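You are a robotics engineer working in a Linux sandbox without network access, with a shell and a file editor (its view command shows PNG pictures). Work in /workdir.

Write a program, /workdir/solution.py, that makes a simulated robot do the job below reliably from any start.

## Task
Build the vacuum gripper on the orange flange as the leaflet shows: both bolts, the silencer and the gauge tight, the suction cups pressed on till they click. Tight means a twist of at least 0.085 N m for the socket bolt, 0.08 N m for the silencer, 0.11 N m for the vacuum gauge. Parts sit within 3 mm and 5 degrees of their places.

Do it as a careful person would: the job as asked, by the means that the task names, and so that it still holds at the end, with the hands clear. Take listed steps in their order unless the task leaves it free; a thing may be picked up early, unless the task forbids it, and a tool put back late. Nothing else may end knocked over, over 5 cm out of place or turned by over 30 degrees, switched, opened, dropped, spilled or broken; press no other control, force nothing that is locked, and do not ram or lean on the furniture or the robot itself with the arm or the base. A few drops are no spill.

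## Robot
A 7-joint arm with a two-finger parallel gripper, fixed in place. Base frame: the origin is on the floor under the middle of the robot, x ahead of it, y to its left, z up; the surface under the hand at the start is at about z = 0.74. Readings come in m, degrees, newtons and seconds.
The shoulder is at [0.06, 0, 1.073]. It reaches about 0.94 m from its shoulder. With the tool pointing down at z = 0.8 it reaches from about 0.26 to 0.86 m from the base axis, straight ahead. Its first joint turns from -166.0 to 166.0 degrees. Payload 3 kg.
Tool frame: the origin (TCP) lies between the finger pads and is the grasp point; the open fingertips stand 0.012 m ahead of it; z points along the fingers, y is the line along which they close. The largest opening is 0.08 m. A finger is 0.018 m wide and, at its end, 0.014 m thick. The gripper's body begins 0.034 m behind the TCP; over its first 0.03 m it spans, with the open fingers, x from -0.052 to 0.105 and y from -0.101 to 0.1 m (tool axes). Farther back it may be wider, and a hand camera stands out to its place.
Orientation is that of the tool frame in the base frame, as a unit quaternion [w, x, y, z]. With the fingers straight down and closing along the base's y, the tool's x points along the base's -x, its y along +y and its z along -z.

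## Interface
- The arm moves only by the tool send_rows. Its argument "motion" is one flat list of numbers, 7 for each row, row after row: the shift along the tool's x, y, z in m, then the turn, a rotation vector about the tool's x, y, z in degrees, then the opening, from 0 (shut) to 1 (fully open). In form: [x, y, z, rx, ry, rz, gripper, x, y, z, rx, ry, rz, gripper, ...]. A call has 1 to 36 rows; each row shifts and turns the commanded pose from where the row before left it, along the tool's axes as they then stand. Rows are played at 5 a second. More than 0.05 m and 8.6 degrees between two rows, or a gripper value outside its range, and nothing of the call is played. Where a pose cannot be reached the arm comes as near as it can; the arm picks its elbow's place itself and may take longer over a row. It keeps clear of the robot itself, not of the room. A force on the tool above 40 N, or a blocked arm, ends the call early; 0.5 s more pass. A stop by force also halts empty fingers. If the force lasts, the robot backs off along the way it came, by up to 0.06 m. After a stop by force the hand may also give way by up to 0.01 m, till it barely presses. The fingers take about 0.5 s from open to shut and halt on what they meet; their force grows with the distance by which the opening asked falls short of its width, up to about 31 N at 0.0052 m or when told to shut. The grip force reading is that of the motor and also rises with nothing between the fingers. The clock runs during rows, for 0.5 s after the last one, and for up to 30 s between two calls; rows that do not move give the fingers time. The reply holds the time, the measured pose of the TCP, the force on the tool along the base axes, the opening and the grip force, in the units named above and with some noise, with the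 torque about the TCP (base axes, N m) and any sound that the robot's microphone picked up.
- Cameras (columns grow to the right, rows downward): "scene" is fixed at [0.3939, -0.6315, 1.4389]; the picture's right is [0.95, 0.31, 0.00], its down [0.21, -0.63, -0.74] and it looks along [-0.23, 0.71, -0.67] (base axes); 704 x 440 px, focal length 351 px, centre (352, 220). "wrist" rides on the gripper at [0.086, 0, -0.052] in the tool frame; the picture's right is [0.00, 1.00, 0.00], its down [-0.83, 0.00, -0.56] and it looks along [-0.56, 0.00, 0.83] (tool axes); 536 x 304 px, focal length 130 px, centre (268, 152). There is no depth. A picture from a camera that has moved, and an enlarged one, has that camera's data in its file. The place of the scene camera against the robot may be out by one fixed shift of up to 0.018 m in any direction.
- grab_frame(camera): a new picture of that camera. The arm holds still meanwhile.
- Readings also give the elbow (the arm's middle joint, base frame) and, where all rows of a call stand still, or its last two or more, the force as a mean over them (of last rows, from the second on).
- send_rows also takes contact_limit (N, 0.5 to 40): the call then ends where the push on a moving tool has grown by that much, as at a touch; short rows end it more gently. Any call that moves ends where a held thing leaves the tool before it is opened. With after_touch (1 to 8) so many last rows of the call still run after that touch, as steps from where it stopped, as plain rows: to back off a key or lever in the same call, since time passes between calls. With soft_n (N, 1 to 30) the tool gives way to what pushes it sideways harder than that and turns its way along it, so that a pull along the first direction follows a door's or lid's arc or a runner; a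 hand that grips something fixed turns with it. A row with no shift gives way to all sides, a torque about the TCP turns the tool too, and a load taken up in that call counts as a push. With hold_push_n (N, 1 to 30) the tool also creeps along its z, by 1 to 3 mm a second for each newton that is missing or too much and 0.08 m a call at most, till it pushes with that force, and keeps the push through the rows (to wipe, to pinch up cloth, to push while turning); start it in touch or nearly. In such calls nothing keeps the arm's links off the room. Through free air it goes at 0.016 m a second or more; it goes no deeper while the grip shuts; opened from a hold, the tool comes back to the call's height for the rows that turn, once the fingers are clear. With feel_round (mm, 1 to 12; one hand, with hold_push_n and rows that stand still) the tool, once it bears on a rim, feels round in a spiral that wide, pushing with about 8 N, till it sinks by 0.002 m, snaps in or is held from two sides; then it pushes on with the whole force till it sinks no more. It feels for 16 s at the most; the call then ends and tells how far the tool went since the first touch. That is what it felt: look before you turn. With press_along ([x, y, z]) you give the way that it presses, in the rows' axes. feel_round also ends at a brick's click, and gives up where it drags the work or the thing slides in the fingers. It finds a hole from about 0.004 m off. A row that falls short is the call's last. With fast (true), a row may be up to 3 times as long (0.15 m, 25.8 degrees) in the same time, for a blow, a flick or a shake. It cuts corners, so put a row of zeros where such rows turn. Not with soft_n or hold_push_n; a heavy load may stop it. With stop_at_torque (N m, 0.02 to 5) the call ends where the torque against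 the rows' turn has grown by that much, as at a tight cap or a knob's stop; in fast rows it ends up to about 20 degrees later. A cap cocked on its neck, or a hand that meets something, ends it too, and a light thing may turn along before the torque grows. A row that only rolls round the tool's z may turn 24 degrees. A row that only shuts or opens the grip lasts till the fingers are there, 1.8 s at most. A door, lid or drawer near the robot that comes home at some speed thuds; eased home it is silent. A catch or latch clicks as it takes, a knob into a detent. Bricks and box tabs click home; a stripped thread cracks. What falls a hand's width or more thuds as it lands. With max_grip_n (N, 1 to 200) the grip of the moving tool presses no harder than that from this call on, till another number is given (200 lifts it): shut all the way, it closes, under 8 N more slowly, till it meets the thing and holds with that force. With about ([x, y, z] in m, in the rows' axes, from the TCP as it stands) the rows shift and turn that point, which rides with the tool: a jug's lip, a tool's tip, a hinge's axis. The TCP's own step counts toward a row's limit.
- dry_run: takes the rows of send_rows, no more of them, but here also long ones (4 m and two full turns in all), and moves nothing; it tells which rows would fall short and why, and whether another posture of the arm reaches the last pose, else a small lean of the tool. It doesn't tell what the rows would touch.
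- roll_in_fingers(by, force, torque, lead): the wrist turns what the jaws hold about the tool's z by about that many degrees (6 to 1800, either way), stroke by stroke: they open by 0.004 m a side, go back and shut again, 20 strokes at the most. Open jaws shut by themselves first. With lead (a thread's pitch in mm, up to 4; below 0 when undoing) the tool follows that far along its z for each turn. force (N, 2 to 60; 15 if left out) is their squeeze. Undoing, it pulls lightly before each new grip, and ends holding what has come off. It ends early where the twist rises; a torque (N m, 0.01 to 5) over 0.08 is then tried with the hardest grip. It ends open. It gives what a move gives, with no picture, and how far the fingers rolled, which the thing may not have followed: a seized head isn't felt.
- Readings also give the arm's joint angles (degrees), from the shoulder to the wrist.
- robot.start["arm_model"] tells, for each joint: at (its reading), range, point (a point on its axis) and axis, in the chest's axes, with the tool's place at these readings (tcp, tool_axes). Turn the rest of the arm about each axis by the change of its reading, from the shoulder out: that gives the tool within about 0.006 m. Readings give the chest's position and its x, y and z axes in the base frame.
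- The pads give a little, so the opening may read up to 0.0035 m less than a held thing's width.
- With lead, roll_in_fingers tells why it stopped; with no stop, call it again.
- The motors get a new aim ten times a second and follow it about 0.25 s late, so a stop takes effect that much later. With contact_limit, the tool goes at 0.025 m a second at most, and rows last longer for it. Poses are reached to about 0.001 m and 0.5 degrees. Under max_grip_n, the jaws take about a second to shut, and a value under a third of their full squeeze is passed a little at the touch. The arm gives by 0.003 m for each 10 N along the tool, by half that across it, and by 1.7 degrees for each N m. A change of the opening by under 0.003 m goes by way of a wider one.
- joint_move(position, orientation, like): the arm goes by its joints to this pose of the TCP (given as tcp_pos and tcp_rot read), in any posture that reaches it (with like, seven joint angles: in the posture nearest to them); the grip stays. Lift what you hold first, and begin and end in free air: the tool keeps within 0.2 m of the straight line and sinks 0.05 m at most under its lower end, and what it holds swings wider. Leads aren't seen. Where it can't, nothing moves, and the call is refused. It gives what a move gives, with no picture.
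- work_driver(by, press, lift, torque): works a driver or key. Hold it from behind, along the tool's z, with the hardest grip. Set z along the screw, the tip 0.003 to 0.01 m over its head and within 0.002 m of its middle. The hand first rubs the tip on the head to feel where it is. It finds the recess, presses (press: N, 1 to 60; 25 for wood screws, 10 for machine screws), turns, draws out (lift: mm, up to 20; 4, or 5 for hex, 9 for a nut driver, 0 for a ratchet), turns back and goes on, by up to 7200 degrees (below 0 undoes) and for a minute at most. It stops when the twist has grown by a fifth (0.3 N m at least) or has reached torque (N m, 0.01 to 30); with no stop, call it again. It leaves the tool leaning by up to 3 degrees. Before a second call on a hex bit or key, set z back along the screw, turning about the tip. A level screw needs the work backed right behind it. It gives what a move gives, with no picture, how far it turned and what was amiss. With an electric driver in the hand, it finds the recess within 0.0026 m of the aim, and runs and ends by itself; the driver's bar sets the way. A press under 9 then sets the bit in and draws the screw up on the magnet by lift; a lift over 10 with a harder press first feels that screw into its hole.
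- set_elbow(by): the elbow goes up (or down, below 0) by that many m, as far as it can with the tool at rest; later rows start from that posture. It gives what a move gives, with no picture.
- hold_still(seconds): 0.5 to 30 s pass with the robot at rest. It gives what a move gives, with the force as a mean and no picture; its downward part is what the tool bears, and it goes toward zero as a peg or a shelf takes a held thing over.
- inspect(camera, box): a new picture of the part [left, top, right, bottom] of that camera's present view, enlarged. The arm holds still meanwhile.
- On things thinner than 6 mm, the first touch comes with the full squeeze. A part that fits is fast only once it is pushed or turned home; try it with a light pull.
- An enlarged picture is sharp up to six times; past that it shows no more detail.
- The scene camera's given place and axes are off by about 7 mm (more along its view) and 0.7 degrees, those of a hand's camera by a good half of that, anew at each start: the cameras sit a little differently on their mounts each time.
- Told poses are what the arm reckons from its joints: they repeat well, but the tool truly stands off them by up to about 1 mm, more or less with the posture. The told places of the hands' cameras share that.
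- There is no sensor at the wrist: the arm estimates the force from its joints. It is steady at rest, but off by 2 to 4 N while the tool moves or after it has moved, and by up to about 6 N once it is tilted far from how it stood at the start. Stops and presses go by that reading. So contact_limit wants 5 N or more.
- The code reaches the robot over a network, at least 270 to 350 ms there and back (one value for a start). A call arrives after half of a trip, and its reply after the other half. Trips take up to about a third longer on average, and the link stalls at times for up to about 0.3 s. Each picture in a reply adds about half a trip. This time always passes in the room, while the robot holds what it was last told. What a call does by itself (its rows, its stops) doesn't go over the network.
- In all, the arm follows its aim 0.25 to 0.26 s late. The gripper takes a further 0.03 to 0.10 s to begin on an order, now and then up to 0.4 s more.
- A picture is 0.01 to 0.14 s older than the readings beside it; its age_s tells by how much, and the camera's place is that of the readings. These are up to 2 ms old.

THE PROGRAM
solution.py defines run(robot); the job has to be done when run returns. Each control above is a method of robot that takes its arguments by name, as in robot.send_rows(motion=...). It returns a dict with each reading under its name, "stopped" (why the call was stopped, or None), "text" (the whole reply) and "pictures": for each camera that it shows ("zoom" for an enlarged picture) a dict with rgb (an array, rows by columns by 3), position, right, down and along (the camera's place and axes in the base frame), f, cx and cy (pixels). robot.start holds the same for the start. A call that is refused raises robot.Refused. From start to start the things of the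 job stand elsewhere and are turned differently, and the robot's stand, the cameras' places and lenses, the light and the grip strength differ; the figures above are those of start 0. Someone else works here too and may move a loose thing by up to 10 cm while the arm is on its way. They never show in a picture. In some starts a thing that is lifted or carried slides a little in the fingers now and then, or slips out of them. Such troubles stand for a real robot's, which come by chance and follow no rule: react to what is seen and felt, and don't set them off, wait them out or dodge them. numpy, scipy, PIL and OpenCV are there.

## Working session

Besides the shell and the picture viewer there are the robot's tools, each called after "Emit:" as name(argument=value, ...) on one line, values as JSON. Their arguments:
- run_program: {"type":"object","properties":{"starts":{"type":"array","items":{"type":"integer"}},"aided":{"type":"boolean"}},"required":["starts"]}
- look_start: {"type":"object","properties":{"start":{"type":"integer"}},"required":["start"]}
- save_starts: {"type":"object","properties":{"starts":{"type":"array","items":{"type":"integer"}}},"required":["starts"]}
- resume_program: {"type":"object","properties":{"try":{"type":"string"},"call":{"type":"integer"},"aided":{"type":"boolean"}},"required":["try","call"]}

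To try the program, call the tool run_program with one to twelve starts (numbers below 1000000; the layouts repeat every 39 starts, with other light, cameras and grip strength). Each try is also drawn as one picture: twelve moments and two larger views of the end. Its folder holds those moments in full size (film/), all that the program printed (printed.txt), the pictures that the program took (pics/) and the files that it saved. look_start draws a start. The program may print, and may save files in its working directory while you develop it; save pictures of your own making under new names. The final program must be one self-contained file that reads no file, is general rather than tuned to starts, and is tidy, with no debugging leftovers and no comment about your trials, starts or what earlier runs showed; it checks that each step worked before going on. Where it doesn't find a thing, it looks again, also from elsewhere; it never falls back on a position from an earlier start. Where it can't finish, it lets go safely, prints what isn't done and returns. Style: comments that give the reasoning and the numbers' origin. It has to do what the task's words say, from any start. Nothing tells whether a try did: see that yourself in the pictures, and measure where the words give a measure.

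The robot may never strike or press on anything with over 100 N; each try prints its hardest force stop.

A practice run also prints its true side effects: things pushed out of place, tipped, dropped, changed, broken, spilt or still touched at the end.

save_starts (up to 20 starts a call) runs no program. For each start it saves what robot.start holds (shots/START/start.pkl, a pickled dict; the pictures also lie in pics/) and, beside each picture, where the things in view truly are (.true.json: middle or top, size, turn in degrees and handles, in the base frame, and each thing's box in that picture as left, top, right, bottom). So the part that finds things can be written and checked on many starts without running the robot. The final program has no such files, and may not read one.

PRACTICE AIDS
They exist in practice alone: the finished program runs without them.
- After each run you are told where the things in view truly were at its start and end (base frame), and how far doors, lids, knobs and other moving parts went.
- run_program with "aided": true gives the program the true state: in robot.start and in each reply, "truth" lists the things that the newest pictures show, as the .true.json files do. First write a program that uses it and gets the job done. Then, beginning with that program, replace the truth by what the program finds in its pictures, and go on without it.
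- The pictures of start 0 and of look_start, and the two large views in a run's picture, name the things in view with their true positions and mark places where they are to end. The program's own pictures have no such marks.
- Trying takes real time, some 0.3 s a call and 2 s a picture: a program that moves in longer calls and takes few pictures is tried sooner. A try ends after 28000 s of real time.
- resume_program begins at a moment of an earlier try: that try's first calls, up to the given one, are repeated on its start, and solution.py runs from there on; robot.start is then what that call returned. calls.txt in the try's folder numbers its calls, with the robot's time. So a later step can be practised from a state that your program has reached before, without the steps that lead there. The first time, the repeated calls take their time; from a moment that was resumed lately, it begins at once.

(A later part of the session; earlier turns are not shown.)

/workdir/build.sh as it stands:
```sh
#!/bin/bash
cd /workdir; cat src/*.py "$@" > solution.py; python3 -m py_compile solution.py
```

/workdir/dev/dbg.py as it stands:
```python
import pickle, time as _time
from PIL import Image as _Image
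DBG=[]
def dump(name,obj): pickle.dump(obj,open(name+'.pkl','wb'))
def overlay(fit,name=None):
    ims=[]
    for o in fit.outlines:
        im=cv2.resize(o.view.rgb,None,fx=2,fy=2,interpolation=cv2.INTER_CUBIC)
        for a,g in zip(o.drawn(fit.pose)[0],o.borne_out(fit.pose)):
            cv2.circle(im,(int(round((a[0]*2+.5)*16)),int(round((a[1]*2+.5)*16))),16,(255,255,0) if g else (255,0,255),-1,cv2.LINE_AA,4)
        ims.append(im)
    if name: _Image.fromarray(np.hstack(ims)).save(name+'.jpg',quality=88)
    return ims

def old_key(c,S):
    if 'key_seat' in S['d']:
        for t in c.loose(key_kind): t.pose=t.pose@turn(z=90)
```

Emit:
run_program(starts=[154,155,156,157,158,159,160,161,162,163,164,165])

```text
start 154: the program ran to its end; ended at 1256 s after 531 calls; force stops 0; side effects: none; picture: runs/053_start154/film.png
truly, at the start (base frame, m): adapter disc middle [0.308, 0.632, 0.747], turned -42.0 degrees; gripper plate middle [0.358, 0.768, 0.764], turned 162.0 degrees; ejector cartridge middle [0.494, 0.63, 0.758], turned -93.0 degrees; silencer middle [0.66, 0.579, 0.753], turned -175.0 degrees; vacuum gauge middle [0.575, 0.65, 0.753], turned 55.0 degrees; suction cup middle [0.404, 0.627, 0.753], turned 165.0 degrees; suction cup middle [0.551, 0.598, 0.753], turned 160.0 degrees; suction cup middle [0.395, 0.526, 0.753], turned -44.0 degrees; suction cup middle [0.636, 0.195, 0.753], turned -57.0 degrees
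truly, at the end (base frame, m): gripper plate middle [0.509, 0.531, 0.827], turned -44.0 degrees; socket bolt middle [0.522, 0.517, 0.801], turned -6.0 degrees; socket bolt middle [0.496, 0.544, 0.801], turned -14.0 degrees; silencer middle [0.509, 0.531, 0.837], turned 41.0 degrees; vacuum gauge middle [0.541, 0.499, 0.85], turned -76.0 degrees; suction cup middle [0.54, 0.462, 0.857], turned -96.0 degrees; suction cup middle [0.479, 0.599, 0.857], turned 137.0 degrees; suction cup middle [0.579, 0.502, 0.857], turned 108.0 degrees; suction cup middle [0.439, 0.559, 0.857], turned -17.0 degrees; gauge stand middle [0.474, 0.672, 0.745], turned -45.0 degrees; hex key middle [0.697, 0.428, 0.793], turned -52.0 degrees; drilled block middle [0.668, 0.47, 0.751], turned -53.0 degrees; peg board middle [0.612, 0.35, 0.747], turned -45.0 degrees; leaflet middle [0.629, 0.833, 0.873], turned -41.0 degrees
the gripper plate: the suction cup is no longer where it was seen
The gripper is built.

start 155: the program ran to its end; ended at 1325 s after 556 calls; force stops 0; side effects: none; picture: runs/053_start155/film.png
truly, at the start (base frame, m): adapter disc middle [0.343, 0.435, 0.747], turned -128.0 degrees; gripper plate middle [0.446, 0.593, 0.764], turned 176.0 degrees; ejector cartridge middle [0.326, 0.227, 0.758], turned -113.0 degrees; socket bolt middle [0.371, -0.036, 0.756], turned 159.0 degrees; silencer middle [0.441, 0.471, 0.753], turned -26.0 degrees; vacuum gauge middle [0.651, 0.337, 0.753], turned 47.0 degrees; suction cup middle [0.329, 0.324, 0.753], turned 96.0 degrees; suction cup middle [0.677, 0.101, 0.753], turned 115.0 degrees; suction cup middle [0.323, 0.071, 0.753], turned -44.0 degrees; suction cup middle [0.392, 0.248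, 0.753], turned 147.0 degrees; hex key middle [0.531, 0.107, 0.793], turned -88.0 degrees; peg board middle [0.43, 0.115, 0.747], turned -90.0 degrees; drilled block middle [0.53, 0.157, 0.751], turned -88.0 degrees; gauge stand middle [0.56, 0.44, 0.745], turned -90.0 degrees; leaflet middle [0.793, 0.386, 0.873], turned -87.0 degrees
truly, at the end (base frame, m): gripper plate middle [0.485, 0.315, 0.827], turned -90.0 degrees; socket bolt middle [0.485, 0.334, 0.801], turned 23.0 degrees; silencer middle [0.485, 0.315, 0.837], turned -26.0 degrees; vacuum gauge middle [0.485, 0.27, 0.85], turned 72.0 degrees; suction cup middle [0.457, 0.245, 0.857], turned 69.0 degrees; suction cup middle [0.514, 0.385, 0.857], turned 149.0 degrees; suction cup middle [0.458, 0.385, 0.857], turned -13.0 degrees; suction cup middle [0.513, 0.245, 0.857], turned 6.0 degrees; gauge stand middle [0.56, 0.44, 0.745], turned -90.0 degrees; hex key middle [0.53, 0.11, 0.793], turned -89.0 degrees; drilled block middle [0.529, 0.157, 0.751], turned -89.0 degrees; leaflet middle [0.793, 0.386, 0.873], turned -87.0 degrees; peg board middle [0.43, 0.115, 0.747], turned -90.0 degrees
tightening bolt 1: the hex key is not in the fingers as it should be
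The gripper is built.

start 156: the program ran to its end; ended at 1140 s after 503 calls; force stops 0; side effects: none; picture: runs/053_start156/film.png
truly, at the start (base frame, m): adapter disc middle [0.29, 0.414, 0.747], turned 4.0 degrees; gripper plate middle [0.203, 0.615, 0.764], turned -175.0 degrees; ejector cartridge middle [0.406, 0.361, 0.758], turned 82.0 degrees; socket bolt middle [0.502, 0.542, 0.756], turned 160.0 degrees; socket bolt middle [0.428, 0.322, 0.756], turned 7.0 degrees; silencer middle [0.651, 0.285, 0.753], turned -34.0 degrees; vacuum gauge middle [0.484, 0.599, 0.753], turned -88.0 degrees; suction cup middle [0.587, 0.46, 0.753], turned -172.0 degrees; suction cup middle [0.373, 0.295, 0.753], turned 32.0 degrees; suction cup middle [0.534, 0.501, 0.753], turned 110.0 degrees; suction cup middle [0.675, 0.241, 0.753], turned -49.0 degrees; hex key middle [0.618, 0.332, 0.793], turned -41.0 degrees
truly, at the end (base frame, m): gripper plate middle [0.438, 0.46, 0.827], turned -45.0 degrees; socket bolt middle [0.452, 0.446, 0.801], turned -24.0 degrees; socket bolt middle [0.425, 0.473, 0.801], turned -141.0 degrees; silencer middle [0.438, 0.46, 0.837], turned 120.0 degrees; vacuum gauge middle [0.47, 0.428, 0.85], turned -63.0 degrees; suction cup middle [0.409, 0.529, 0.857], turned -134.0 degrees; suction cup middle [0.468, 0.39, 0.857], turned 37.0 degrees; suction cup middle [0.507, 0.43, 0.857], turned -71.0 degrees; suction cup middle [0.369, 0.49, 0.857], turned -16.0 degrees; gauge stand middle [0.403, 0.601, 0.745], turned -45.0 degrees; hex key middle [0.617, 0.333, 0.793], turned -41.0 degrees; drilled block middle [0.58, 0.364, 0.751], turned -42.0 degrees; leaflet middle [0.645, 0.67, 0.873], turned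 -47.0 degrees; peg board middle [0.541, 0.279, 0.747], turned -45.0 degrees
The gripper is built.

start 157: the program ran to its end; ended at 1323 s after 583 calls; force stops 0; side effects: none; picture: runs/053_start157/film.png
truly, at the start (base frame, m): adapter disc middle [0.331, 0.398, 0.747], turned 37.0 degrees; gripper plate middle [0.39, 0.548, 0.764], turned -36.0 degrees; ejector cartridge middle [0.506, 0.261, 0.758], turned 67.0 degrees; silencer middle [0.785, 0.369, 0.753], turned 15.0 degrees; vacuum gauge middle [0.407, 0.367, 0.753], turned 16.0 degrees; suction cup middle [0.548, 0.518, 0.753], turned 158.0 degrees; suction cup middle [0.789, 0.141, 0.753], turned 26.0 degrees; suction cup middle [0.604, 0.415, 0.761], turned -96.0 degrees; suction cup middle [0.567, 0.321, 0.761], turned -62.0 degrees
truly, at the end (base frame, m): gripper plate middle [0.545, 0.425, 0.827], turned -45.0 degrees; socket bolt middle [0.531, 0.438, 0.801], turned -169.0 degrees; socket bolt middle [0.558, 0.411, 0.801], turned -131.0 degrees; silencer middle [0.545, 0.425, 0.837], turned -157.0 degrees; vacuum gauge middle [0.576, 0.393, 0.85], turned 44.0 degrees; suction cup middle [0.574, 0.355, 0.857], turned 137.0 degrees; suction cup middle [0.475, 0.455, 0.857], turned 70.0 degrees; suction cup middle [0.515, 0.494, 0.857], turned -74.0 degrees; suction cup middle [0.614, 0.395, 0.857], turned 30.0 degrees; gauge stand middle [0.509, 0.566, 0.745], turned -45.0 degrees; leaflet middle [0.681, 0.642, 0.873], turned -33.0 degrees; peg board middle [0.635, 0.269, 0.747], turned -49.0 degrees; drilled block middle [0.712, 0.319, 0.751], turned -40.0 degrees
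The gripper is built.

start 158: the program ran to its end; ended at 1219 s after 539 calls; force stops 0; side effects: none; picture: runs/053_start158/film.png
truly, at the start (base frame, m): adapter disc middle [0.268, 0.447, 0.747], turned -93.0 degrees; gripper plate middle [0.248, 0.691, 0.764], turned 177.0 degrees; ejector cartridge middle [0.424, 0.36, 0.758], turned -41.0 degrees; socket bolt middle [0.343, 0.554, 0.756], turned 47.0 degrees; silencer middle [0.522, 0.436, 0.753], turned -1.0 degrees; vacuum gauge middle [0.342, 0.377, 0.753], turned -174.0 degrees; suction cup middle [0.428, 0.26, 0.753], turned -163.0 degrees; suction cup middle [0.512, 0.614, 0.753], turned -127.0 degrees; suction cup middle [0.688, 0.23, 0.753], turned 51.0 degrees; suction cup middle [0.481, 0.393, 0.753], turned 135.0 degrees; peg board middle [0.541, 0.279, 0.747], turned -45.0 degrees; hex key middle [0.654, 0.342, 0.793], turned -38.0 degrees; drilled block middle [0.614, 0.373, 0.751], turned -38.0 degrees
truly, at the end (base frame, m): gripper plate middle [0.439, 0.46, 0.827], turned -45.0 degrees; socket bolt middle [0.452, 0.446, 0.801], turned 141.0 degrees; socket bolt middle [0.425, 0.473, 0.801], turned 77.0 degrees; silencer middle [0.439, 0.46, 0.837], turned -59.0 degrees; vacuum gauge middle [0.471, 0.428, 0.85], turned -138.0 degrees; suction cup middle [0.468, 0.39, 0.857], turned -169.0 degrees; suction cup middle [0.508, 0.43, 0.857], turned -179.0 degrees; suction cup middle [0.369, 0.489, 0.857], turned 92.0 degrees; suction cup middle [0.409, 0.529, 0.857], turned 62.0 degrees; gauge stand middle [0.403, 0.601, 0.745], turned -45.0 degrees; drilled block middle [0.614, 0.373, 0.751], turned -38.0 degrees; peg board middle [0.541, 0.279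, 0.747], turned -45.0 degrees; leaflet middle [0.617, 0.73, 0.873], turned -46.0 degrees
The gripper is built.

start 159: the program ran to its end; ended at 1240 s after 558 calls; force stops 0; side effects: none; picture: runs/053_start159/film.png
truly, at the start (base frame, m): adapter disc middle [0.59, -0.509, 0.747], turned 46.0 degrees; gripper plate middle [0.62, -0.235, 0.764], turned -140.0 degrees; ejector cartridge middle [0.403, -0.5, 0.758], turned 121.0 degrees; socket bolt middle [0.28, -0.371, 0.756], turned -107.0 degrees; silencer middle [0.343, -0.576, 0.753], turned 80.0 degrees; vacuum gauge middle [0.303, -0.411, 0.753], turned 5.0 degrees; suction cup middle [0.694, -0.462, 0.753], turned 179.0 degrees; suction cup middle [0.513, -0.492, 0.753], turned -145.0 degrees; suction cup middle [0.183, -0.49, 0.753], turned 142.0 degrees; suction cup middle [0.405, -0.368, 0.753], turned -28.0 degrees; peg board middle [0.315, -0.506, 0.747], turned -135.0 degrees; hex key middle [0.386, -0.649, 0.793], turned -135.0 degrees; drilled block middle [0.421, -0.614, 0.751], turned -135.0 degrees
truly, at the end (base frame, m): gripper plate middle [0.495, -0.403, 0.827], turned -135.0 degrees; socket bolt middle [0.482, -0.416, 0.801], turned -66.0 degrees; socket bolt middle [0.508, -0.39, 0.801], turned 118.0 degrees; silencer middle [0.495, -0.403, 0.837], turned 103.0 degrees; vacuum gauge middle [0.463, -0.435, 0.85], turned 54.0 degrees; suction cup middle [0.525, -0.334, 0.857], turned 20.0 degrees; suction cup middle [0.465, -0.472, 0.857], turned 42.0 degrees; suction cup middle [0.565, -0.373, 0.857], turned 179.0 degrees; suction cup middle [0.426, -0.432, 0.857], turned -11.0 degrees; gauge stand middle [0.666, -0.401, 0.745], turned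 -149.0 degrees; peg board middle [0.315, -0.506, 0.747], turned -135.0 degrees; hex key middle [0.385, -0.649, 0.793], turned -135.0 degrees; drilled block middle [0.421, -0.614, 0.751], turned -135.0 degrees; leaflet middle [0.782, -0.572, 0.873], turned -135.0 degrees
The gripper is built.

start 160: the program ran to its end; ended at 1961 s after 892 calls; force stops 0; side effects: vg holder was pushed out of place; picture: runs/053_start160/film.png
truly, at the start (base frame, m): adapter disc middle [0.455, 0.428, 0.747], turned 157.0 degrees; gripper plate middle [0.285, 0.752, 0.764], turned 119.0 degrees; ejector cartridge middle [0.462, 0.598, 0.758], turned 83.0 degrees; silencer middle [0.591, 0.506, 0.753], turned 27.0 degrees; vacuum gauge middle [0.386, 0.625, 0.753], turned 18.0 degrees; suction cup middle [0.55, 0.608, 0.753], turned -124.0 degrees; suction cup middle [0.813, 0.327, 0.753], turned -172.0 degrees; suction cup middle [0.617, 0.561, 0.753], turned 128.0 degrees; suction cup middle [0.555, 0.266, 0.753], turned 91.0 degrees; peg board middle [0.612, 0.35, 0.747], turned -45.0 degrees
truly, at the end (base frame, m): gripper plate middle [0.509, 0.531, 0.827], turned -45.0 degrees; silencer middle [0.509, 0.531, 0.837], turned -16.0 degrees; vacuum gauge middle [0.541, 0.499, 0.85], turned 36.0 degrees; suction cup middle [0.539, 0.461, 0.857], turned 177.0 degrees; suction cup middle [0.896, 0.319, 0.753], turned -27.0 degrees; suction cup middle [0.479, 0.6, 0.857], turned 44.0 degrees; suction cup middle [0.578, 0.501, 0.857], turned 63.0 degrees; hex key middle [0.698, 0.415, 0.793], turned -27.0 degrees; drilled block middle [0.675, 0.462, 0.751], turned -63.0 degrees; peg board middle [0.612, 0.35, 0.747], turned -45.0 degrees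; leaflet middle [0.762, 0.694, 0.873], turned -43.0 degrees
the ejector cartridge: the arm did not get where it was sent (stopped in row 8: the held thing left the tool; the commanded pose is now the measured one)
suction cup 3: the suction cup is no longer where it was seen
suction cup 4: the hand cannot get at the suction cup
suction cup 4: the hand cannot get at the suction cup
suction cup 4: the hand cannot get at the suction cup
suction cup 4: the hand cannot get at the suction cup
suction cup 4: the hand cannot get at the suction cup
suction cup 4: the hand cannot get at the suction cup
Not done: suction cup 4, putting the block back, putting the peg board back

start 161: the program ran to its end; ended at 1560 s after 752 calls; force stops 0; side effects: none; picture: runs/053_start161/film.png
truly, at the start (base frame, m): adapter disc middle [0.001, 0.597, 0.747], turned 80.0 degrees; gripper plate middle [-0.115, 0.601, 0.764], turned 86.0 degrees; ejector cartridge middle [0.223, 0.662, 0.758], turned -48.0 degrees; socket bolt middle [0.183, 0.777, 0.756], turned -113.0 degrees; silencer middle [0.174, 0.566, 0.753], turned -3.0 degrees; vacuum gauge middle [0.032, 0.765, 0.753], turned 114.0 degrees; suction cup middle [0.182, 0.667, 0.761], turned 176.0 degrees; suction cup middle [0.027, 0.654, 0.753], turned -77.0 degrees; suction cup middle [0.088, 0.722, 0.753], turned -155.0 degrees; suction cup middle [0.144, 0.5, 0.753], turned -46.0 degrees
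truly, at the end (base frame, m): gripper plate middle [0.135, 0.635, 0.827], turned 0.0 degrees; socket bolt middle [0.116, 0.635, 0.801], turned 13.0 degrees; silencer middle [0.135, 0.635, 0.837], turned 38.0 degrees; vacuum gauge middle [0.18, 0.635, 0.85], turned 147.0 degrees; suction cup middle [0.065, 0.607, 0.857], turned 34.0 degrees; suction cup middle [0.065, 0.663, 0.857], turned -124.0 degrees; suction cup middle [0.205, 0.663, 0.857], turned -174.0 degrees; suction cup middle [0.205, 0.607, 0.857], turned -47.0 degrees; gauge stand middle [0.01, 0.71, 0.745], turned 0.0 degrees; hex key middle [0.373, 0.68, 0.793], turned -34.0 degrees; peg board middle [0.335, 0.58, 0.747], turned 0.0 degrees; leaflet middle [0.091, 0.928, 0.873], turned 4.0 degrees; drilled block middle [0.332, 0.708, 0.751], turned -34.0 degrees
the adapter disc: the arm did not get where it was sent (stopped in row 5: the held thing left the tool; the commanded pose is now the measured one)
the gripper plate: the arm did not get where it was sent (stopped in row 1: the held thing left the tool; the commanded pose is now the measured one)
the gripper plate: the gripper plate is not in the fingers as it should be
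suction cup 3: the suction cup has been moved
The gripper is built.

start 162: the program ran to its end; ended at 1448 s after 634 calls; force stops 0; side effects: none; picture: runs/053_start162/film.png
truly, at the start (base frame, m): adapter disc middle [0.568, 0.145, 0.747], turned 28.0 degrees; gripper plate middle [0.689, 0.176, 0.764], turned -76.0 degrees; ejector cartridge middle [0.668, -0.108, 0.758], turned 64.0 degrees; socket bolt middle [0.834, 0.005, 0.756], turned 130.0 degrees; socket bolt middle [0.863, -0.009, 0.756], turned 7.0 degrees; silencer middle [0.571, -0.192, 0.753], turned -150.0 degrees; vacuum gauge middle [0.583, 0.019, 0.753], turned -7.0 degrees; suction cup middle [0.649, -0.023, 0.753], turned 9.0 degrees; suction cup middle [0.851, -0.122, 0.753], turned 0.0 degrees; suction cup middle [0.663, -0.392, 0.753], turned -84.0 degrees; suction cup middle [0.711, -0.417, 0.753], turned -84.0 degrees; gauge stand middle [0.81, 0.09, 0.745], turned -90.0 degrees
truly, at the end (base frame, m): gripper plate middle [0.735, -0.036, 0.827], turned -90.0 degrees; socket bolt middle [0.735, -0.054, 0.801], turned 4.0 degrees; socket bolt middle [0.735, -0.016, 0.801], turned -37.0 degrees; silencer middle [0.735, -0.036, 0.837], turned -129.0 degrees; vacuum gauge middle [0.735, -0.081, 0.85], turned 25.0 degrees; suction cup middle [0.707, -0.105, 0.857], turned 46.0 degrees; suction cup middle [0.763, -0.106, 0.857], turned -131.0 degrees; suction cup middle [0.708, 0.035, 0.857], turned 110.0 degrees; suction cup middle [0.764, 0.034, 0.857], turned -42.0 degrees; gauge stand middle [0.81, 0.09, 0.745], turned -90.0 degrees; peg board middle [0.655, -0.242, 0.747], turned -94.0 degrees; drilled block middle [0.775, -0.259, 0.751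], turned -86.0 degrees; hex key middle [0.777, -0.309, 0.793], turned -86.0 degrees; leaflet middle [1.019, -0.088, 0.873], turned -100.0 degrees
putting in bolt 2: the socket bolt has been moved
The gripper is built.

start 163: the program ran to its end; ended at 1157 s after 520 calls; force stops 0; side effects: none; picture: runs/053_start163/film.png
truly, at the start (base frame, m): adapter disc middle [0.289, 0.575, 0.747], turned 92.0 degrees; gripper plate middle [0.249, 0.813, 0.764], turned -145.0 degrees; ejector cartridge middle [0.33, 0.493, 0.758], turned -18.0 degrees; silencer middle [0.71, 0.474, 0.753], turned 74.0 degrees; vacuum gauge middle [0.488, 0.625, 0.753], turned -177.0 degrees; suction cup middle [0.411, 0.501, 0.761], turned 66.0 degrees; suction cup middle [0.611, 0.493, 0.753], turned -147.0 degrees; suction cup middle [0.393, 0.409, 0.753], turned 131.0 degrees; suction cup middle [0.447, 0.327, 0.753], turned 27.0 degrees
truly, at the end (base frame, m): gripper plate middle [0.403, 0.565, 0.827], turned -45.0 degrees; socket bolt middle [0.39, 0.579, 0.801], turned -169.0 degrees; socket bolt middle [0.416, 0.552, 0.801], turned 47.0 degrees; silencer middle [0.403, 0.565, 0.837], turned 1.0 degrees; vacuum gauge middle [0.435, 0.534, 0.85], turned 97.0 degrees; suction cup middle [0.374, 0.635, 0.857], turned 53.0 degrees; suction cup middle [0.473, 0.536, 0.857], turned -104.0 degrees; suction cup middle [0.433, 0.496, 0.857], turned 139.0 degrees; suction cup middle [0.334, 0.595, 0.857], turned 51.0 degrees; gauge stand middle [0.368, 0.707, 0.745], turned -45.0 degrees; hex key middle [0.574, 0.417, 0.793], turned -52.0 degrees; drilled block middle [0.542, 0.457, 0.751], turned -51.0 degrees; peg board middle [0.506, 0.385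, 0.747], turned -45.0 degrees; leaflet middle [0.583, 0.815, 0.873], turned -39.0 degrees
The gripper is built.

start 164: the program ran to its end; ended at 1043 s after 472 calls; force stops 0; side effects: none; picture: runs/053_start164/film.png
truly, at the start (base frame, m): adapter disc middle [0.156, 0.511, 0.747], turned 53.0 degrees; gripper plate middle [0.084, 0.641, 0.764], turned -101.0 degrees; ejector cartridge middle [0.483, 0.368, 0.758], turned 130.0 degrees; socket bolt middle [0.203, 0.363, 0.756], turned 150.0 degrees; socket bolt middle [0.499, 0.344, 0.756], turned 72.0 degrees; silencer middle [0.244, 0.46, 0.753], turned -73.0 degrees; vacuum gauge middle [0.255, 0.586, 0.753], turned -87.0 degrees; suction cup middle [0.375, 0.237, 0.753], turned -117.0 degrees; suction cup middle [0.421, 0.174, 0.753], turned 116.0 degrees; suction cup middle [0.266, 0.332, 0.753], turned -104.0 degrees; suction cup middle [0.631, 0.316, 0.753], turned 93.0 degrees; hex key middle [0.528, 0.469, 0.793], turned -44.0 degrees; drilled block middle [0.493, 0.504, 0.751], turned -44.0 degrees; peg board middle [0.435, 0.315, 0.747], turned -45.0 degrees; gauge stand middle [0.297, 0.636, 0.745], turned -45.0 degrees; leaflet middle [0.598, 0.634, 0.873], turned -47.0 degrees
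truly, at the end (base frame, m): gripper plate middle [0.332, 0.495, 0.827], turned -44.0 degrees; socket bolt middle [0.346, 0.482, 0.801], turned 120.0 degrees; socket bolt middle [0.319, 0.508, 0.801], turned -72.0 degrees; silencer middle [0.332, 0.495, 0.837], turned -26.0 degrees; vacuum gauge middle [0.365, 0.464, 0.85], turned -113.0 degrees; suction cup middle [0.363, 0.426, 0.857], turned -104.0 degrees; suction cup middle [0.302, 0.564, 0.857], turned 161.0 degrees; suction cup middle [0.402, 0.466, 0.857], turned -53.0 degrees; suction cup middle [0.263, 0.524, 0.857], turned 129.0 degrees; gauge stand middle [0.297, 0.636, 0.745], turned -45.0 degrees; hex key middle [0.528, 0.468, 0.793], turned -45.0 degrees; drilled block middle [0.492, 0.503, 0.751], turned -45.0 degrees; peg board middle [0.435, 0.315, 0.747], turned -45.0 degrees; leaflet middle [0.598, 0.634, 0.873], turned -47.0 degrees
The gripper is built.

start 165: the program ran to its end; ended at 1241 s after 620 calls; force stops 0; side effects: none; picture: runs/053_start165/film.png
truly, at the start (base frame, m): adapter disc middle [0.495, 0.552, 0.747], turned 103.0 degrees; gripper plate middle [0.573, 0.72, 0.764], turned -95.0 degrees; ejector cartridge middle [0.656, 0.472, 0.758], turned -104.0 degrees; socket bolt middle [0.668, 0.527, 0.756], turned 179.0 degrees; socket bolt middle [0.594, 0.18, 0.756], turned 33.0 degrees; silencer middle [0.466, 0.255, 0.753], turned -164.0 degrees; vacuum gauge middle [0.422, 0.528, 0.753], turned 141.0 degrees; suction cup middle [0.472, 0.404, 0.753], turned -88.0 degrees; suction cup middle [0.712, 0.389, 0.753], turned 83.0 degrees; suction cup middle [0.695, 0.465, 0.753], turned -178.0 degrees; suction cup middle [0.757, 0.327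, 0.753], turned 132.0 degrees; hex key middle [0.624, 0.291, 0.793], turned -107.0 degrees; peg board middle [0.53, 0.315, 0.747], turned -90.0 degrees; drilled block middle [0.638, 0.339, 0.751], turned -107.0 degrees
truly, at the end (base frame, m): gripper plate middle [0.585, 0.515, 0.827], turned -90.0 degrees; socket bolt middle [0.585, 0.534, 0.801], turned -131.0 degrees; silencer middle [0.585, 0.515, 0.837], turned -156.0 degrees; vacuum gauge middle [0.498, 0.489, 0.753], turned -16.0 degrees; suction cup middle [0.472, 0.404, 0.753], turned -88.0 degrees; suction cup middle [0.712, 0.389, 0.753], turned 83.0 degrees; suction cup middle [0.695, 0.465, 0.753], turned -178.0 degrees; suction cup middle [0.757, 0.327, 0.753], turned 132.0 degrees; hex key middle [0.623, 0.291, 0.793], turned -107.0 degrees; drilled block middle [0.637, 0.339, 0.751], turned -107.0 degrees; peg board middle [0.53, 0.315, 0.747], turned -90.0 degrees
the vacuum gauge: the vacuum gauge has been moved
the vacuum gauge: no loose vacuum gauge is to be seen
the vacuum gauge: no loose vacuum gauge is to be seen
the vacuum gauge: no loose vacuum gauge is to be seen
the vacuum gauge: no loose vacuum gauge is to be seen
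the vacuum gauge: no loose vacuum gauge is to be seen
Not done: the vacuum gauge, suction cup 1, suction cup 2, suction cup 3, suction cup 4, putting the block back, putting the peg board back
```

View /workdir/runs/053_start160/film.png

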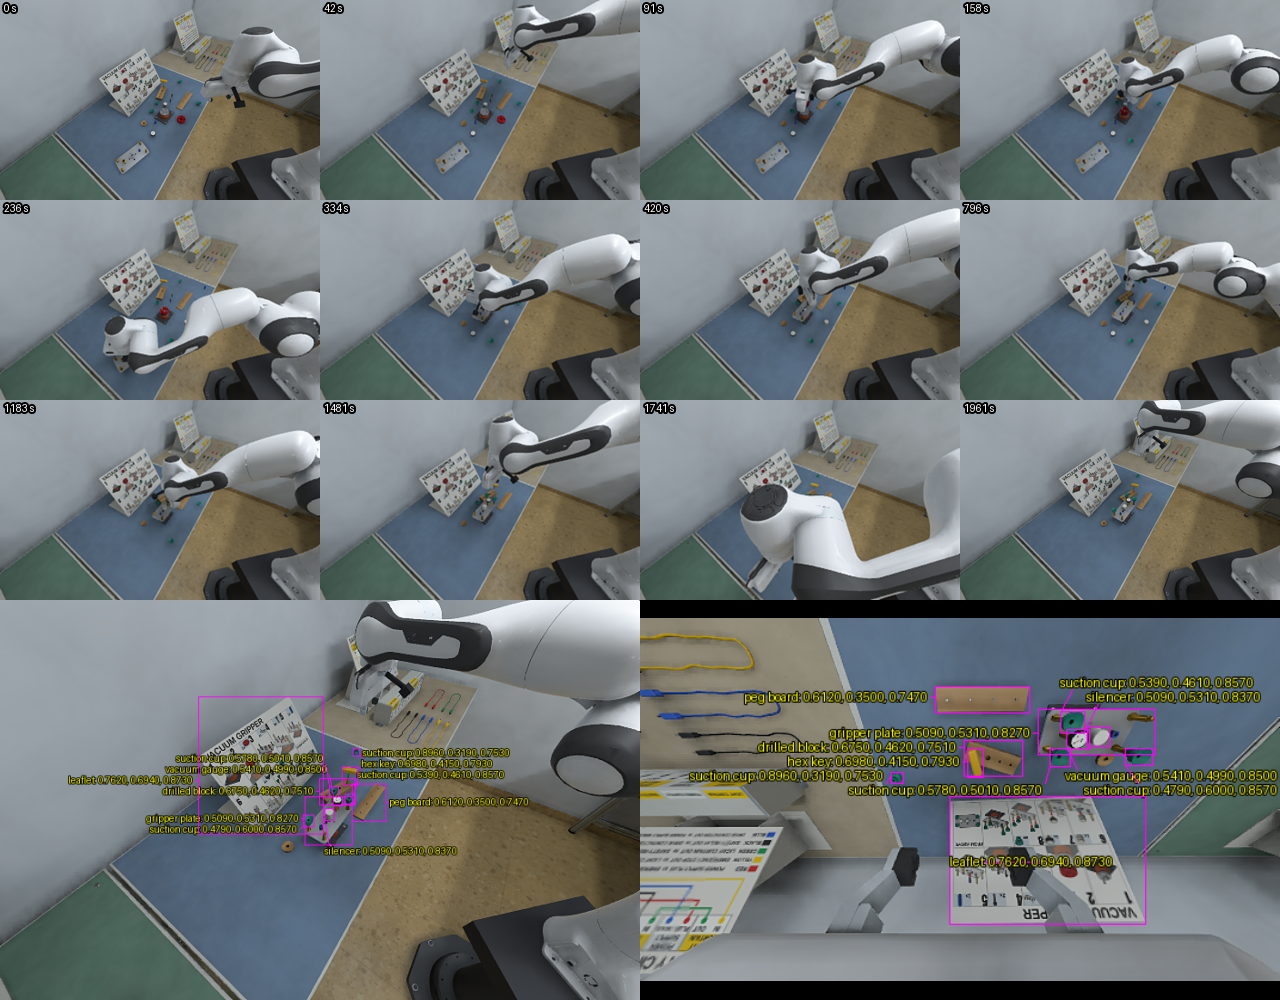

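View /workdir/runs/053_start165/film.png

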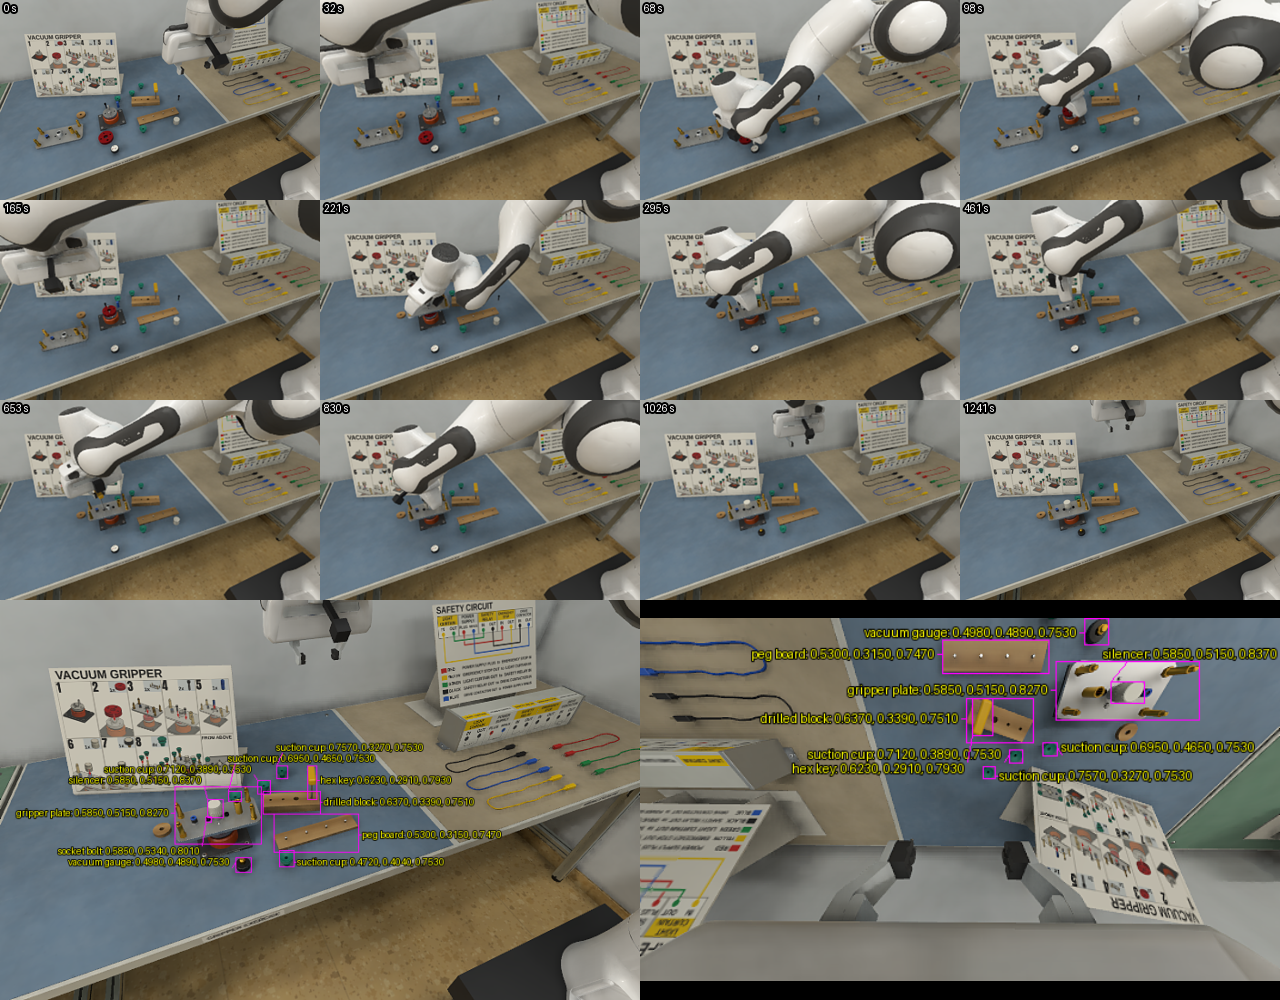

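```bash
cd /workdir && ls runs/053_start160 runs/053_start160/film; ls runs/053_start160/pics | wc -l; ls runs/053_start160/pics | tail -5; head -20 runs/053_start160/calls.txt | cut -c1-200; cat dv.sh; cat dev/debug*.py | head -170
```

```text
runs/053_start160:
calls.txt
film
film.png
pics
printed.txt
solution.py

runs/053_start160/film:
00_0s.png
01_42s.png
02_91s.png
03_158s.png
04_236s.png
05_334s.png
06_420s.png
07_796s.png
08_1183s.png
09_1481s.png
10_1741s.png
11_1961s.png
926
943_zoom.png
944_zoom.json
944_zoom.png
945_zoom.json
945_zoom.png
1 0.2 s grab_frame
2 2.8 s send_rows
3 3.9 s send_rows
4 4.2 s inspect
5 7.9 s send_rows
6 8.3 s inspect
7 11.8 s send_rows
8 12.2 s inspect
9 13.6 s send_rows
10 14.0 s inspect
11 17.4 s send_rows
12 17.8 s inspect
13 19.2 s send_rows
14 19.6 s inspect
15 23.1 s send_rows
16 23.4 s inspect
17 31.9 s send_rows
18 32.2 s inspect
19 32.8 s inspect
20 33.3 s inspect
#!/bin/bash
cd /workdir; ./build.sh dev/dbg.py dev/x1.py "$@"cat: 'dev/debug*.py': No such file or directory
```

```bash
cd /workdir && cat dev/dbg.py dev/x1.py; ls dev; cat dev/sv2.py
```

```text
import pickle, time as _time
from PIL import Image as _Image
DBG=[]
def dump(name,obj): pickle.dump(obj,open(name+'.pkl','wb'))
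def overlay(fit,name=None):
    ims=[]
    for o in fit.outlines:
        im=cv2.resize(o.view.rgb,None,fx=2,fy=2,interpolation=cv2.INTER_CUBIC)
        for a,g in zip(o.drawn(fit.pose)[0],o.borne_out(fit.pose)):
            cv2.circle(im,(int(round((a[0]*2+.5)*16)),int(round((a[1]*2+.5)*16))),16,(255,255,0) if g else (255,0,255),-1,cv2.LINE_AA,4)
        ims.append(im)
    if name: _Image.fromarray(np.hstack(ims)).save(name+'.jpg',quality=88)
    return ims

def old_key(c,S):
    if 'key_seat' in S['d']:
        for t in c.loose(key_kind): t.pose=t.pose@turn(z=90)
import inspect as _inspect, os as _os
np.set_printoptions(suppress=True,precision=2,linewidth=200)
N=[0]; QUIET=[False]; _LOG=open('log.txt','w',buffering=1)
def log(*a): print(*a,file=_LOG)
_fit0=Fit.__init__
def _fit(self,shape,*a,**k):
    _fit0(self,shape,*a,**k)
    fr=_inspect.currentframe().f_back
    names=[]
    while fr and len(names)<3: names.append(fr.f_code.co_name); fr=fr.f_back
    if any(n in('settle','calibrate','find_flange') for n in names): return
    tag=[n for n in names if not n.startswith('<')][0]
    nm=[k for k,v in globals().items() if v is shape]
    N[0]+=1; overlay(self,f'o{N[0]:03d}_{tag}'); log(f' o{N[0]}',tag,*nm[:1],f'{self.support:.2f}',np.r_[(self.pose-a[0])[:3,3],rotation_of(self.pose@invert(a[0]))].round(1))
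Fit.__init__=_fit
CALLS=[0]
def txt(r):
    L=[l for l in r['text'].split('\n') if not l.startswith(('joint angles','elbow','chest','t:','tcp_rot','truth','joints allow','stopped in row'))]
    log('    ','; '.join(L)[:600])
_call0=Arm.call
def _call(self,name,**k):
    r=_call0(self,name,**k)
    extra={a:b for a,b in k.items() if a!='motion'}
    keys=set(r)-{'t','tcp_pos','tcp_rot','wrist_force','moment','width','grasp_force','joint angles','elbow','chest position','chest axes','stopped','text','pictures','mean force','truth',"joints allow a turn about the tool's z of"}; keys={k for k in keys if not k.startswith('stopped in')}
    if name not in('send_rows','hold_still') or (extra and 'max_grip_n' not in extra and 'seconds' not in extra) or r['stopped'] or keys:
        log(f"  t={r['t']}",name,extra,'STOP:'+r['stopped'][:60] if r['stopped'] else ''); txt(r)
    return r
Arm.call=_call
_h0=Arm.home_in
def _h(self,goal,back,point=(0,0,0),within=.35):
    t=self.reply['t']; _h0(self,goal,back,point,within); log('  home_in',(place(self.pose,point)-place(goal,point)).round(2),f"{self.reply['t']-t:.1f}s")
Arm.home_in=_h
def snap(c,t,spread=(.5,.5,3,1,1,0)):
    v=c.look_at(t.body)
    f=Fit(t.kind.shape,t.pose,[v],spread,c.near(t,t.middle)); return f
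def shot(c,name,*bodies):
    _Image.fromarray(c.look_at(*bodies).rgb).save(name+'.jpg')

import traceback as _tb
class _Proxy:
    def __init__(s,r): s.r=r; s.start=r.start; s.Refused=r.Refused
    def __getattr__(s,n):
        f=getattr(s.r,n)
        def g(**k):
            CALLS[0]+=1
            return f(**k)
        return g
def _nm(x): return x.kind.name if isinstance(x,Thing) else x.name if isinstance(x,Kind) else ''
def _trace(cls,name,show=None):
    f=getattr(cls,name)
    def g(self,*a,**k):
        log(f"> {name.replace('close_on','pick')} {' '.join(filter(None,map(_nm,a)))} t={self.arm.reply['t']:.0f} call={CALLS[0]}",*(show(self,*a) if show else ()))
        return f(self,*a,**k)
    setattr(cls,name,g)
_trace(Handler,'close_on',lambda s,t,p:(t.middle.round(0),f'tilt {tilt_of(t.pose):.0f} yaw {p[1]:.0f} lean {p[2]} depth {p[0].depth}'+' ROUGH'*p[0].rough))
for _n in ('put_down','bring','let_go'): _trace(Handler,_n)
_trace(Handler,'slide',lambda s,t,p,st:(st.round(),))
for _n in ('recover','make_room','draw_nearer'): _trace(Job,_n)
_s0=Cell.survey
def _s(self,*a,**k):
    log(f"> survey t={self.arm.reply['t']:.0f}"); _s0(self,*a,**k); N[0]+=1
    if self.search:
        ims=[]
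        for v in self.search.views:
            im=v.rgb.copy()
            for t in self.things:
                if t is self.held: continue
                p=v.project(t.middle); cv2.circle(im,(int(p[0]),int(p[1])),10,(255,255,0),1); cv2.putText(im,t.kind.name.split()[-1][:4],(int(p[0])+10,int(p[1])),0,.45,(255,255,0),1)
            ims.append(im)
        ims+=[ims[0]*0]*(len(ims)%2)
        _Image.fromarray(np.vstack([np.hstack(ims[i:i+2]) for i in range(0,len(ims),2)])).save(f'o{N[0]:03d}_survey.jpg',quality=85)
    for t in self.things:
        if not t.mounted: log('    ',t.kind.name,t.middle.round(0),f'tilt {tilt_of(t.pose):.0f}',f"{getattr(t,'merit',0):.2f}")
Cell.survey=_s
_ho=Job.height_over
def _hov(self,b,t,h):
    r=_ho(self,b,t,h); log('  height',t.kind.name,r and round(r,2),'want',(invert(b.pose)@t.pose)[2,3].round(1)); return r
Job.height_over=_hov
_tw=Job.twist_home
def _twh(self,o):
    t=self.arm.reply['t']; r=_tw(self,o); log('  twist borne',round(r,2),f"{self.arm.reply['t']-t:.0f}s"); return r
Job.twist_home=_twh
_T0=Trouble.__init__
def _T(self,*a):
    _T0(self,*a); log('!! TROUBLE',*a,[f.name for f in _tb.extract_stack()[:-1] if not f.name.startswith(('_','g','<'))][-4:])
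Trouble.__init__=_T
def store(c,name):
    st=c.arm.robot.start
    K=lambda t:None if t is None else c.things.index(t)
    d={k:v for k,v in c.__dict__.items() if k not in('arm','camera','things','search','flange','held','plate','grasp')}
    dump(name,dict(corr=c.camera.correction,mount=c.camera.mount,things=[(t.kind.name,t.pose,t.mounted,{k:v for k,v in t.__dict__.items() if k not in('kind','pose','mounted')}) for t in c.things],d=d,
        model={k:st[k] for k in ('arm_model','chest position')},aim=c.arm.aim,opening=c.arm.opening,held=K(c.held),plate=K(c.plate),grasp=c.grasp and c.grasp.__dict__,calls=CALLS[0],step=STEP[0],
        area=c.search and np.packbits(c.search.area)))
STEP=[0]; STOP=[99]
_a0=Job.attempt
def _a(self,name,step,given):
    STEP[0]=[n for n,_,_ in self.steps()].index(name)
    if STEP[0]<FIRST[0]: return True
    if STEP[0]>=STOP[0]: return False
    log(f"==== {STEP[0]} {name} t={self.arm.reply['t']:.0f} call={CALLS[0]}",np.round(self.arm.reply['joint angles'])); store(self,f'state{STEP[0]:02d}')
    return _a0(self,name,step,given)
Job.attempt=_a
FIRST=[0]
def restore(robot,blob):
    import base64,zlib
    S=pickle.loads(zlib.decompress(base64.b64decode(blob)))
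    CALLS[0]=S['calls']; r=robot.hold_still(seconds=.5)
    robot.start={**r,**S['model'],'pictures':robot.grab_frame(camera='wrist')['pictures']}
    c=Job(robot); c.camera.misses={-i:[0]*6 for i in range(1,50)}; c.camera.mount=c.camera.first_mount=S.get('mount',shift(86.4,0,-52)@turn(y=-34.17)@turn(z=90)); c.camera.correction=S['corr']; c.arm.aim=S['aim']; c.arm.opening=S['opening']; c.__dict__.update(S['d'])
    K={k.name:k for k in list(globals().values()) if isinstance(k,Kind)}
    for n,p,m,e in S['things']:
        t=Thing(K[n],p,m); t.__dict__.update(e); c.things.append(t)
    c.flange=c.things[0]
    old_key(c,S)
    for k in('held','plate'): setattr(c,k,None if S[k] is None else c.things[S[k]])
    if S['grasp']: c.grasp=Grasp(0,0,0); c.grasp.__dict__.update(S['grasp'])
    if S['area'] is not None:
        c.search=Search.__new__(Search); c.search.ground=place(c.flange.pose if c.bench is None else c.bench, grid(span(-600, 700, 3.), span(-400, 450, 3.), [-50])[:, :, 0])
        sh=c.search.ground.shape[:2]; c.search.area=np.unpackbits(S['area'])[:sh[0]*sh[1]].reshape(sh)>0
    FIRST[0]=S['step']
    if c.bench is None: c.bench=c.flange.pose
    return c
def run(robot):
    robot=_Proxy(robot)
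    try:
        c=restore(robot,BLOB) if 'BLOB' in globals() else Job(robot)
        globals().get('experiment',Job.work)(c)
        log('END t=',c.arm.reply['t'])
    except Exception:
        log(_tb.format_exc()); print(_tb.format_exc()[-600:])
C6.pkl
P6.pkl
base.py
blob.py
dbg.py
e1.py
e2.py
e3.py
e4.py
e5.py
e_key.py
e_m.py
e_post.py
ed.py
find0.py
fitdev.py
g1.py
g2.py
g3.py
g4.py
g5.py
g6.py
gs.py
mont.py
off.py
r1.py
r2.py
res.py
rests.py
shp.py
sim.py
starts.py
stat.py
surv.py
sv.py
sv2.py
sv3.py
t1.py
t2.py
t3.py
t4.py
t5.py
t6.py
x1.py
exec(open('/workdir/dev/sv.py').read())
import re
for run in sys.argv[1:]:
    c,views=replay(run,1,0); old=load(run,2)
    try: c.survey()
    except StopIteration: print(run,'needs more views'); continue
    o=[]
    for t in old.things:
        if t.mounted: continue
        m=min((u for u in c.things if u.kind is t.kind),key=lambda u:np.linalg.norm(u.middle-t.middle),default=None)
        if m is None: o.append(f'MISSING {t.kind.name}'); continue
        d=np.linalg.norm(m.middle-t.middle)
        if t.kind in (gauge_kind,silencer_kind) or d>2: o.append(f'{t.kind.name[:5]} d{d:.1f} tilt {tilt_of(m.pose):.0f} {getattr(t,"merit",0):.2f}->{getattr(m,"merit",0):.2f}')
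    print(run,*o,flush=True)
```

```bash
cd /workdir && cat runs/053_start165/pics/004_zoom.json; ls runs/053_start165/pics | head -50 | tr '\n' ' '; tail -60 runs/053_start165/calls.txt | tr '\n' ';'; ls runs/053_start165/pics/*.png | tail -45 | tr '\n' ' '
```

```text
{"position": [0.4855, 0.432, 1.0421], "right": [-0.7102, 0.704, -0.0001], "down": [0.5848, 0.59, 0.5567], "along": [0.392, 0.3954, -0.8307], "f": 316.4, "cx": 266.8, "cy": 252.9, "age_s": 0.039}000_scene.json 000_scene.png 000_wrist.json 000_wrist.png 001_wrist.json 001_wrist.png 004_zoom.json 004_zoom.png 007_zoom.json 007_zoom.png 009_zoom.json 009_zoom.png 012_zoom.json 012_zoom.png 014_zoom.json 014_zoom.png 017_zoom.json 017_zoom.png 019_zoom.json 019_zoom.png 022_zoom.json 022_zoom.png 023_zoom.json 023_zoom.png 024_zoom.json 024_zoom.png 025_zoom.json 025_zoom.png 027_zoom.json 027_zoom.png 028_zoom.json 028_zoom.png 029_zoom.json 029_zoom.png 031_zoom.json 031_zoom.png 033_zoom.json 033_zoom.png 034_zoom.json 034_zoom.png 035_zoom.json 035_zoom.png 036_zoom.json 036_zoom.png 039_zoom.json 039_zoom.png 040_zoom.json 040_zoom.png 041_zoom.json 041_zoom.png 561 1145.6 s inspect;562 1148.1 s send_rows;563 1148.4 s inspect;564 1148.9 s inspect;565 1149.5 s inspect;566 1150.0 s inspect;567 1169.9 s hold_still;568 1171.7 s send_rows;569 1173.0 s send_rows;570 1176.5 s send_rows;571 1176.8 s inspect;572 1177.3 s inspect;573 1177.8 s inspect;574 1178.3 s inspect;575 1180.1 s send_rows;576 1180.5 s inspect;577 1181.0 s inspect;578 1181.5 s inspect;579 1182.0 s inspect;580 1184.3 s send_rows;581 1184.6 s inspect;582 1185.1 s inspect;583 1185.6 s inspect;584 1186.1 s inspect;585 1188.4 s send_rows;586 1188.7 s inspect;587 1189.2 s inspect;588 1189.7 s inspect;589 1190.2 s inspect;590 1199.5 s send_rows;591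 1199.8 s inspect;592 1200.3 s inspect;593 1200.8 s inspect;594 1201.3 s inspect;595 1203.3 s send_rows;596 1203.7 s inspect;597 1204.2 s inspect;598 1204.7 s inspect;599 1205.2 s inspect;600 1207.0 s send_rows;601 1207.3 s inspect;602 1207.9 s inspect;603 1208.4 s inspect;604 1208.9 s inspect;605 1211.3 s send_rows;606 1211.7 s inspect;607 1212.2 s inspect;608 1212.6 s inspect;609 1213.2 s inspect;610 1215.4 s send_rows;611 1215.7 s inspect;612 1216.2 s inspect;613 1216.7 s inspect;614 1217.2 s inspect;615 1220.5 s send_rows;616 1220.9 s inspect;617 1221.4 s inspect;618 1221.9 s inspect;619 1222.4 s inspect;620 1240.7 s send_rows;runs/053_start165/pics/603_zoom.png runs/053_start165/pics/605_zoom.png runs/053_start165/pics/606_zoom.png runs/053_start165/pics/607_zoom.png runs/053_start165/pics/608_zoom.png runs/053_start165/pics/614_zoom.png runs/053_start165/pics/615_zoom.png runs/053_start165/pics/616_zoom.png runs/053_start165/pics/617_zoom.png runs/053_start165/pics/619_zoom.png runs/053_start165/pics/620_zoom.png runs/053_start165/pics/621_zoom.png runs/053_start165/pics/622_zoom.png runs/053_start165/pics/624_zoom.png runs/053_start165/pics/625_zoom.png runs/053_start165/pics/626_zoom.png runs/053_start165/pics/627_zoom.png runs/053_start165/pics/629_zoom.png runs/053_start165/pics/630_zoom.png runs/053_start165/pics/631_zoom.png runs/053_start165/pics/632_zoom.png runs/053_start165/pics/634_zoom.png runs/053_start165/pics/635_zoom.png runs/053_start165/pics/636_zoom.png runs/053_start165/pics/637_zoom.png runs/053_start165/pics/639_zoom.png runs/053_start165/pics/640_zoom.png runs/053_start165/pics/641_zoom.png runs/053_start165/pics/642_zoom.png runs/053_start165/pics/644_zoom.png runs/053_start165/pics/645_zoom.png runs/053_start165/pics/646_zoom.png runs/053_start165/pics/647_zoom.png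 runs/053_start165/pics/649_zoom.png runs/053_start165/pics/650_zoom.png runs/053_start165/pics/651_zoom.png runs/053_start165/pics/652_zoom.png runs/053_start165/pics/654_zoom.png runs/053_start165/pics/655_zoom.png runs/053_start165/pics/656_zoom.png runs/053_start165/pics/657_zoom.png runs/053_start165/pics/659_zoom.png runs/053_start165/pics/660_zoom.png runs/053_start165/pics/661_zoom.png runs/053_start165/pics/662_zoom.png 
```

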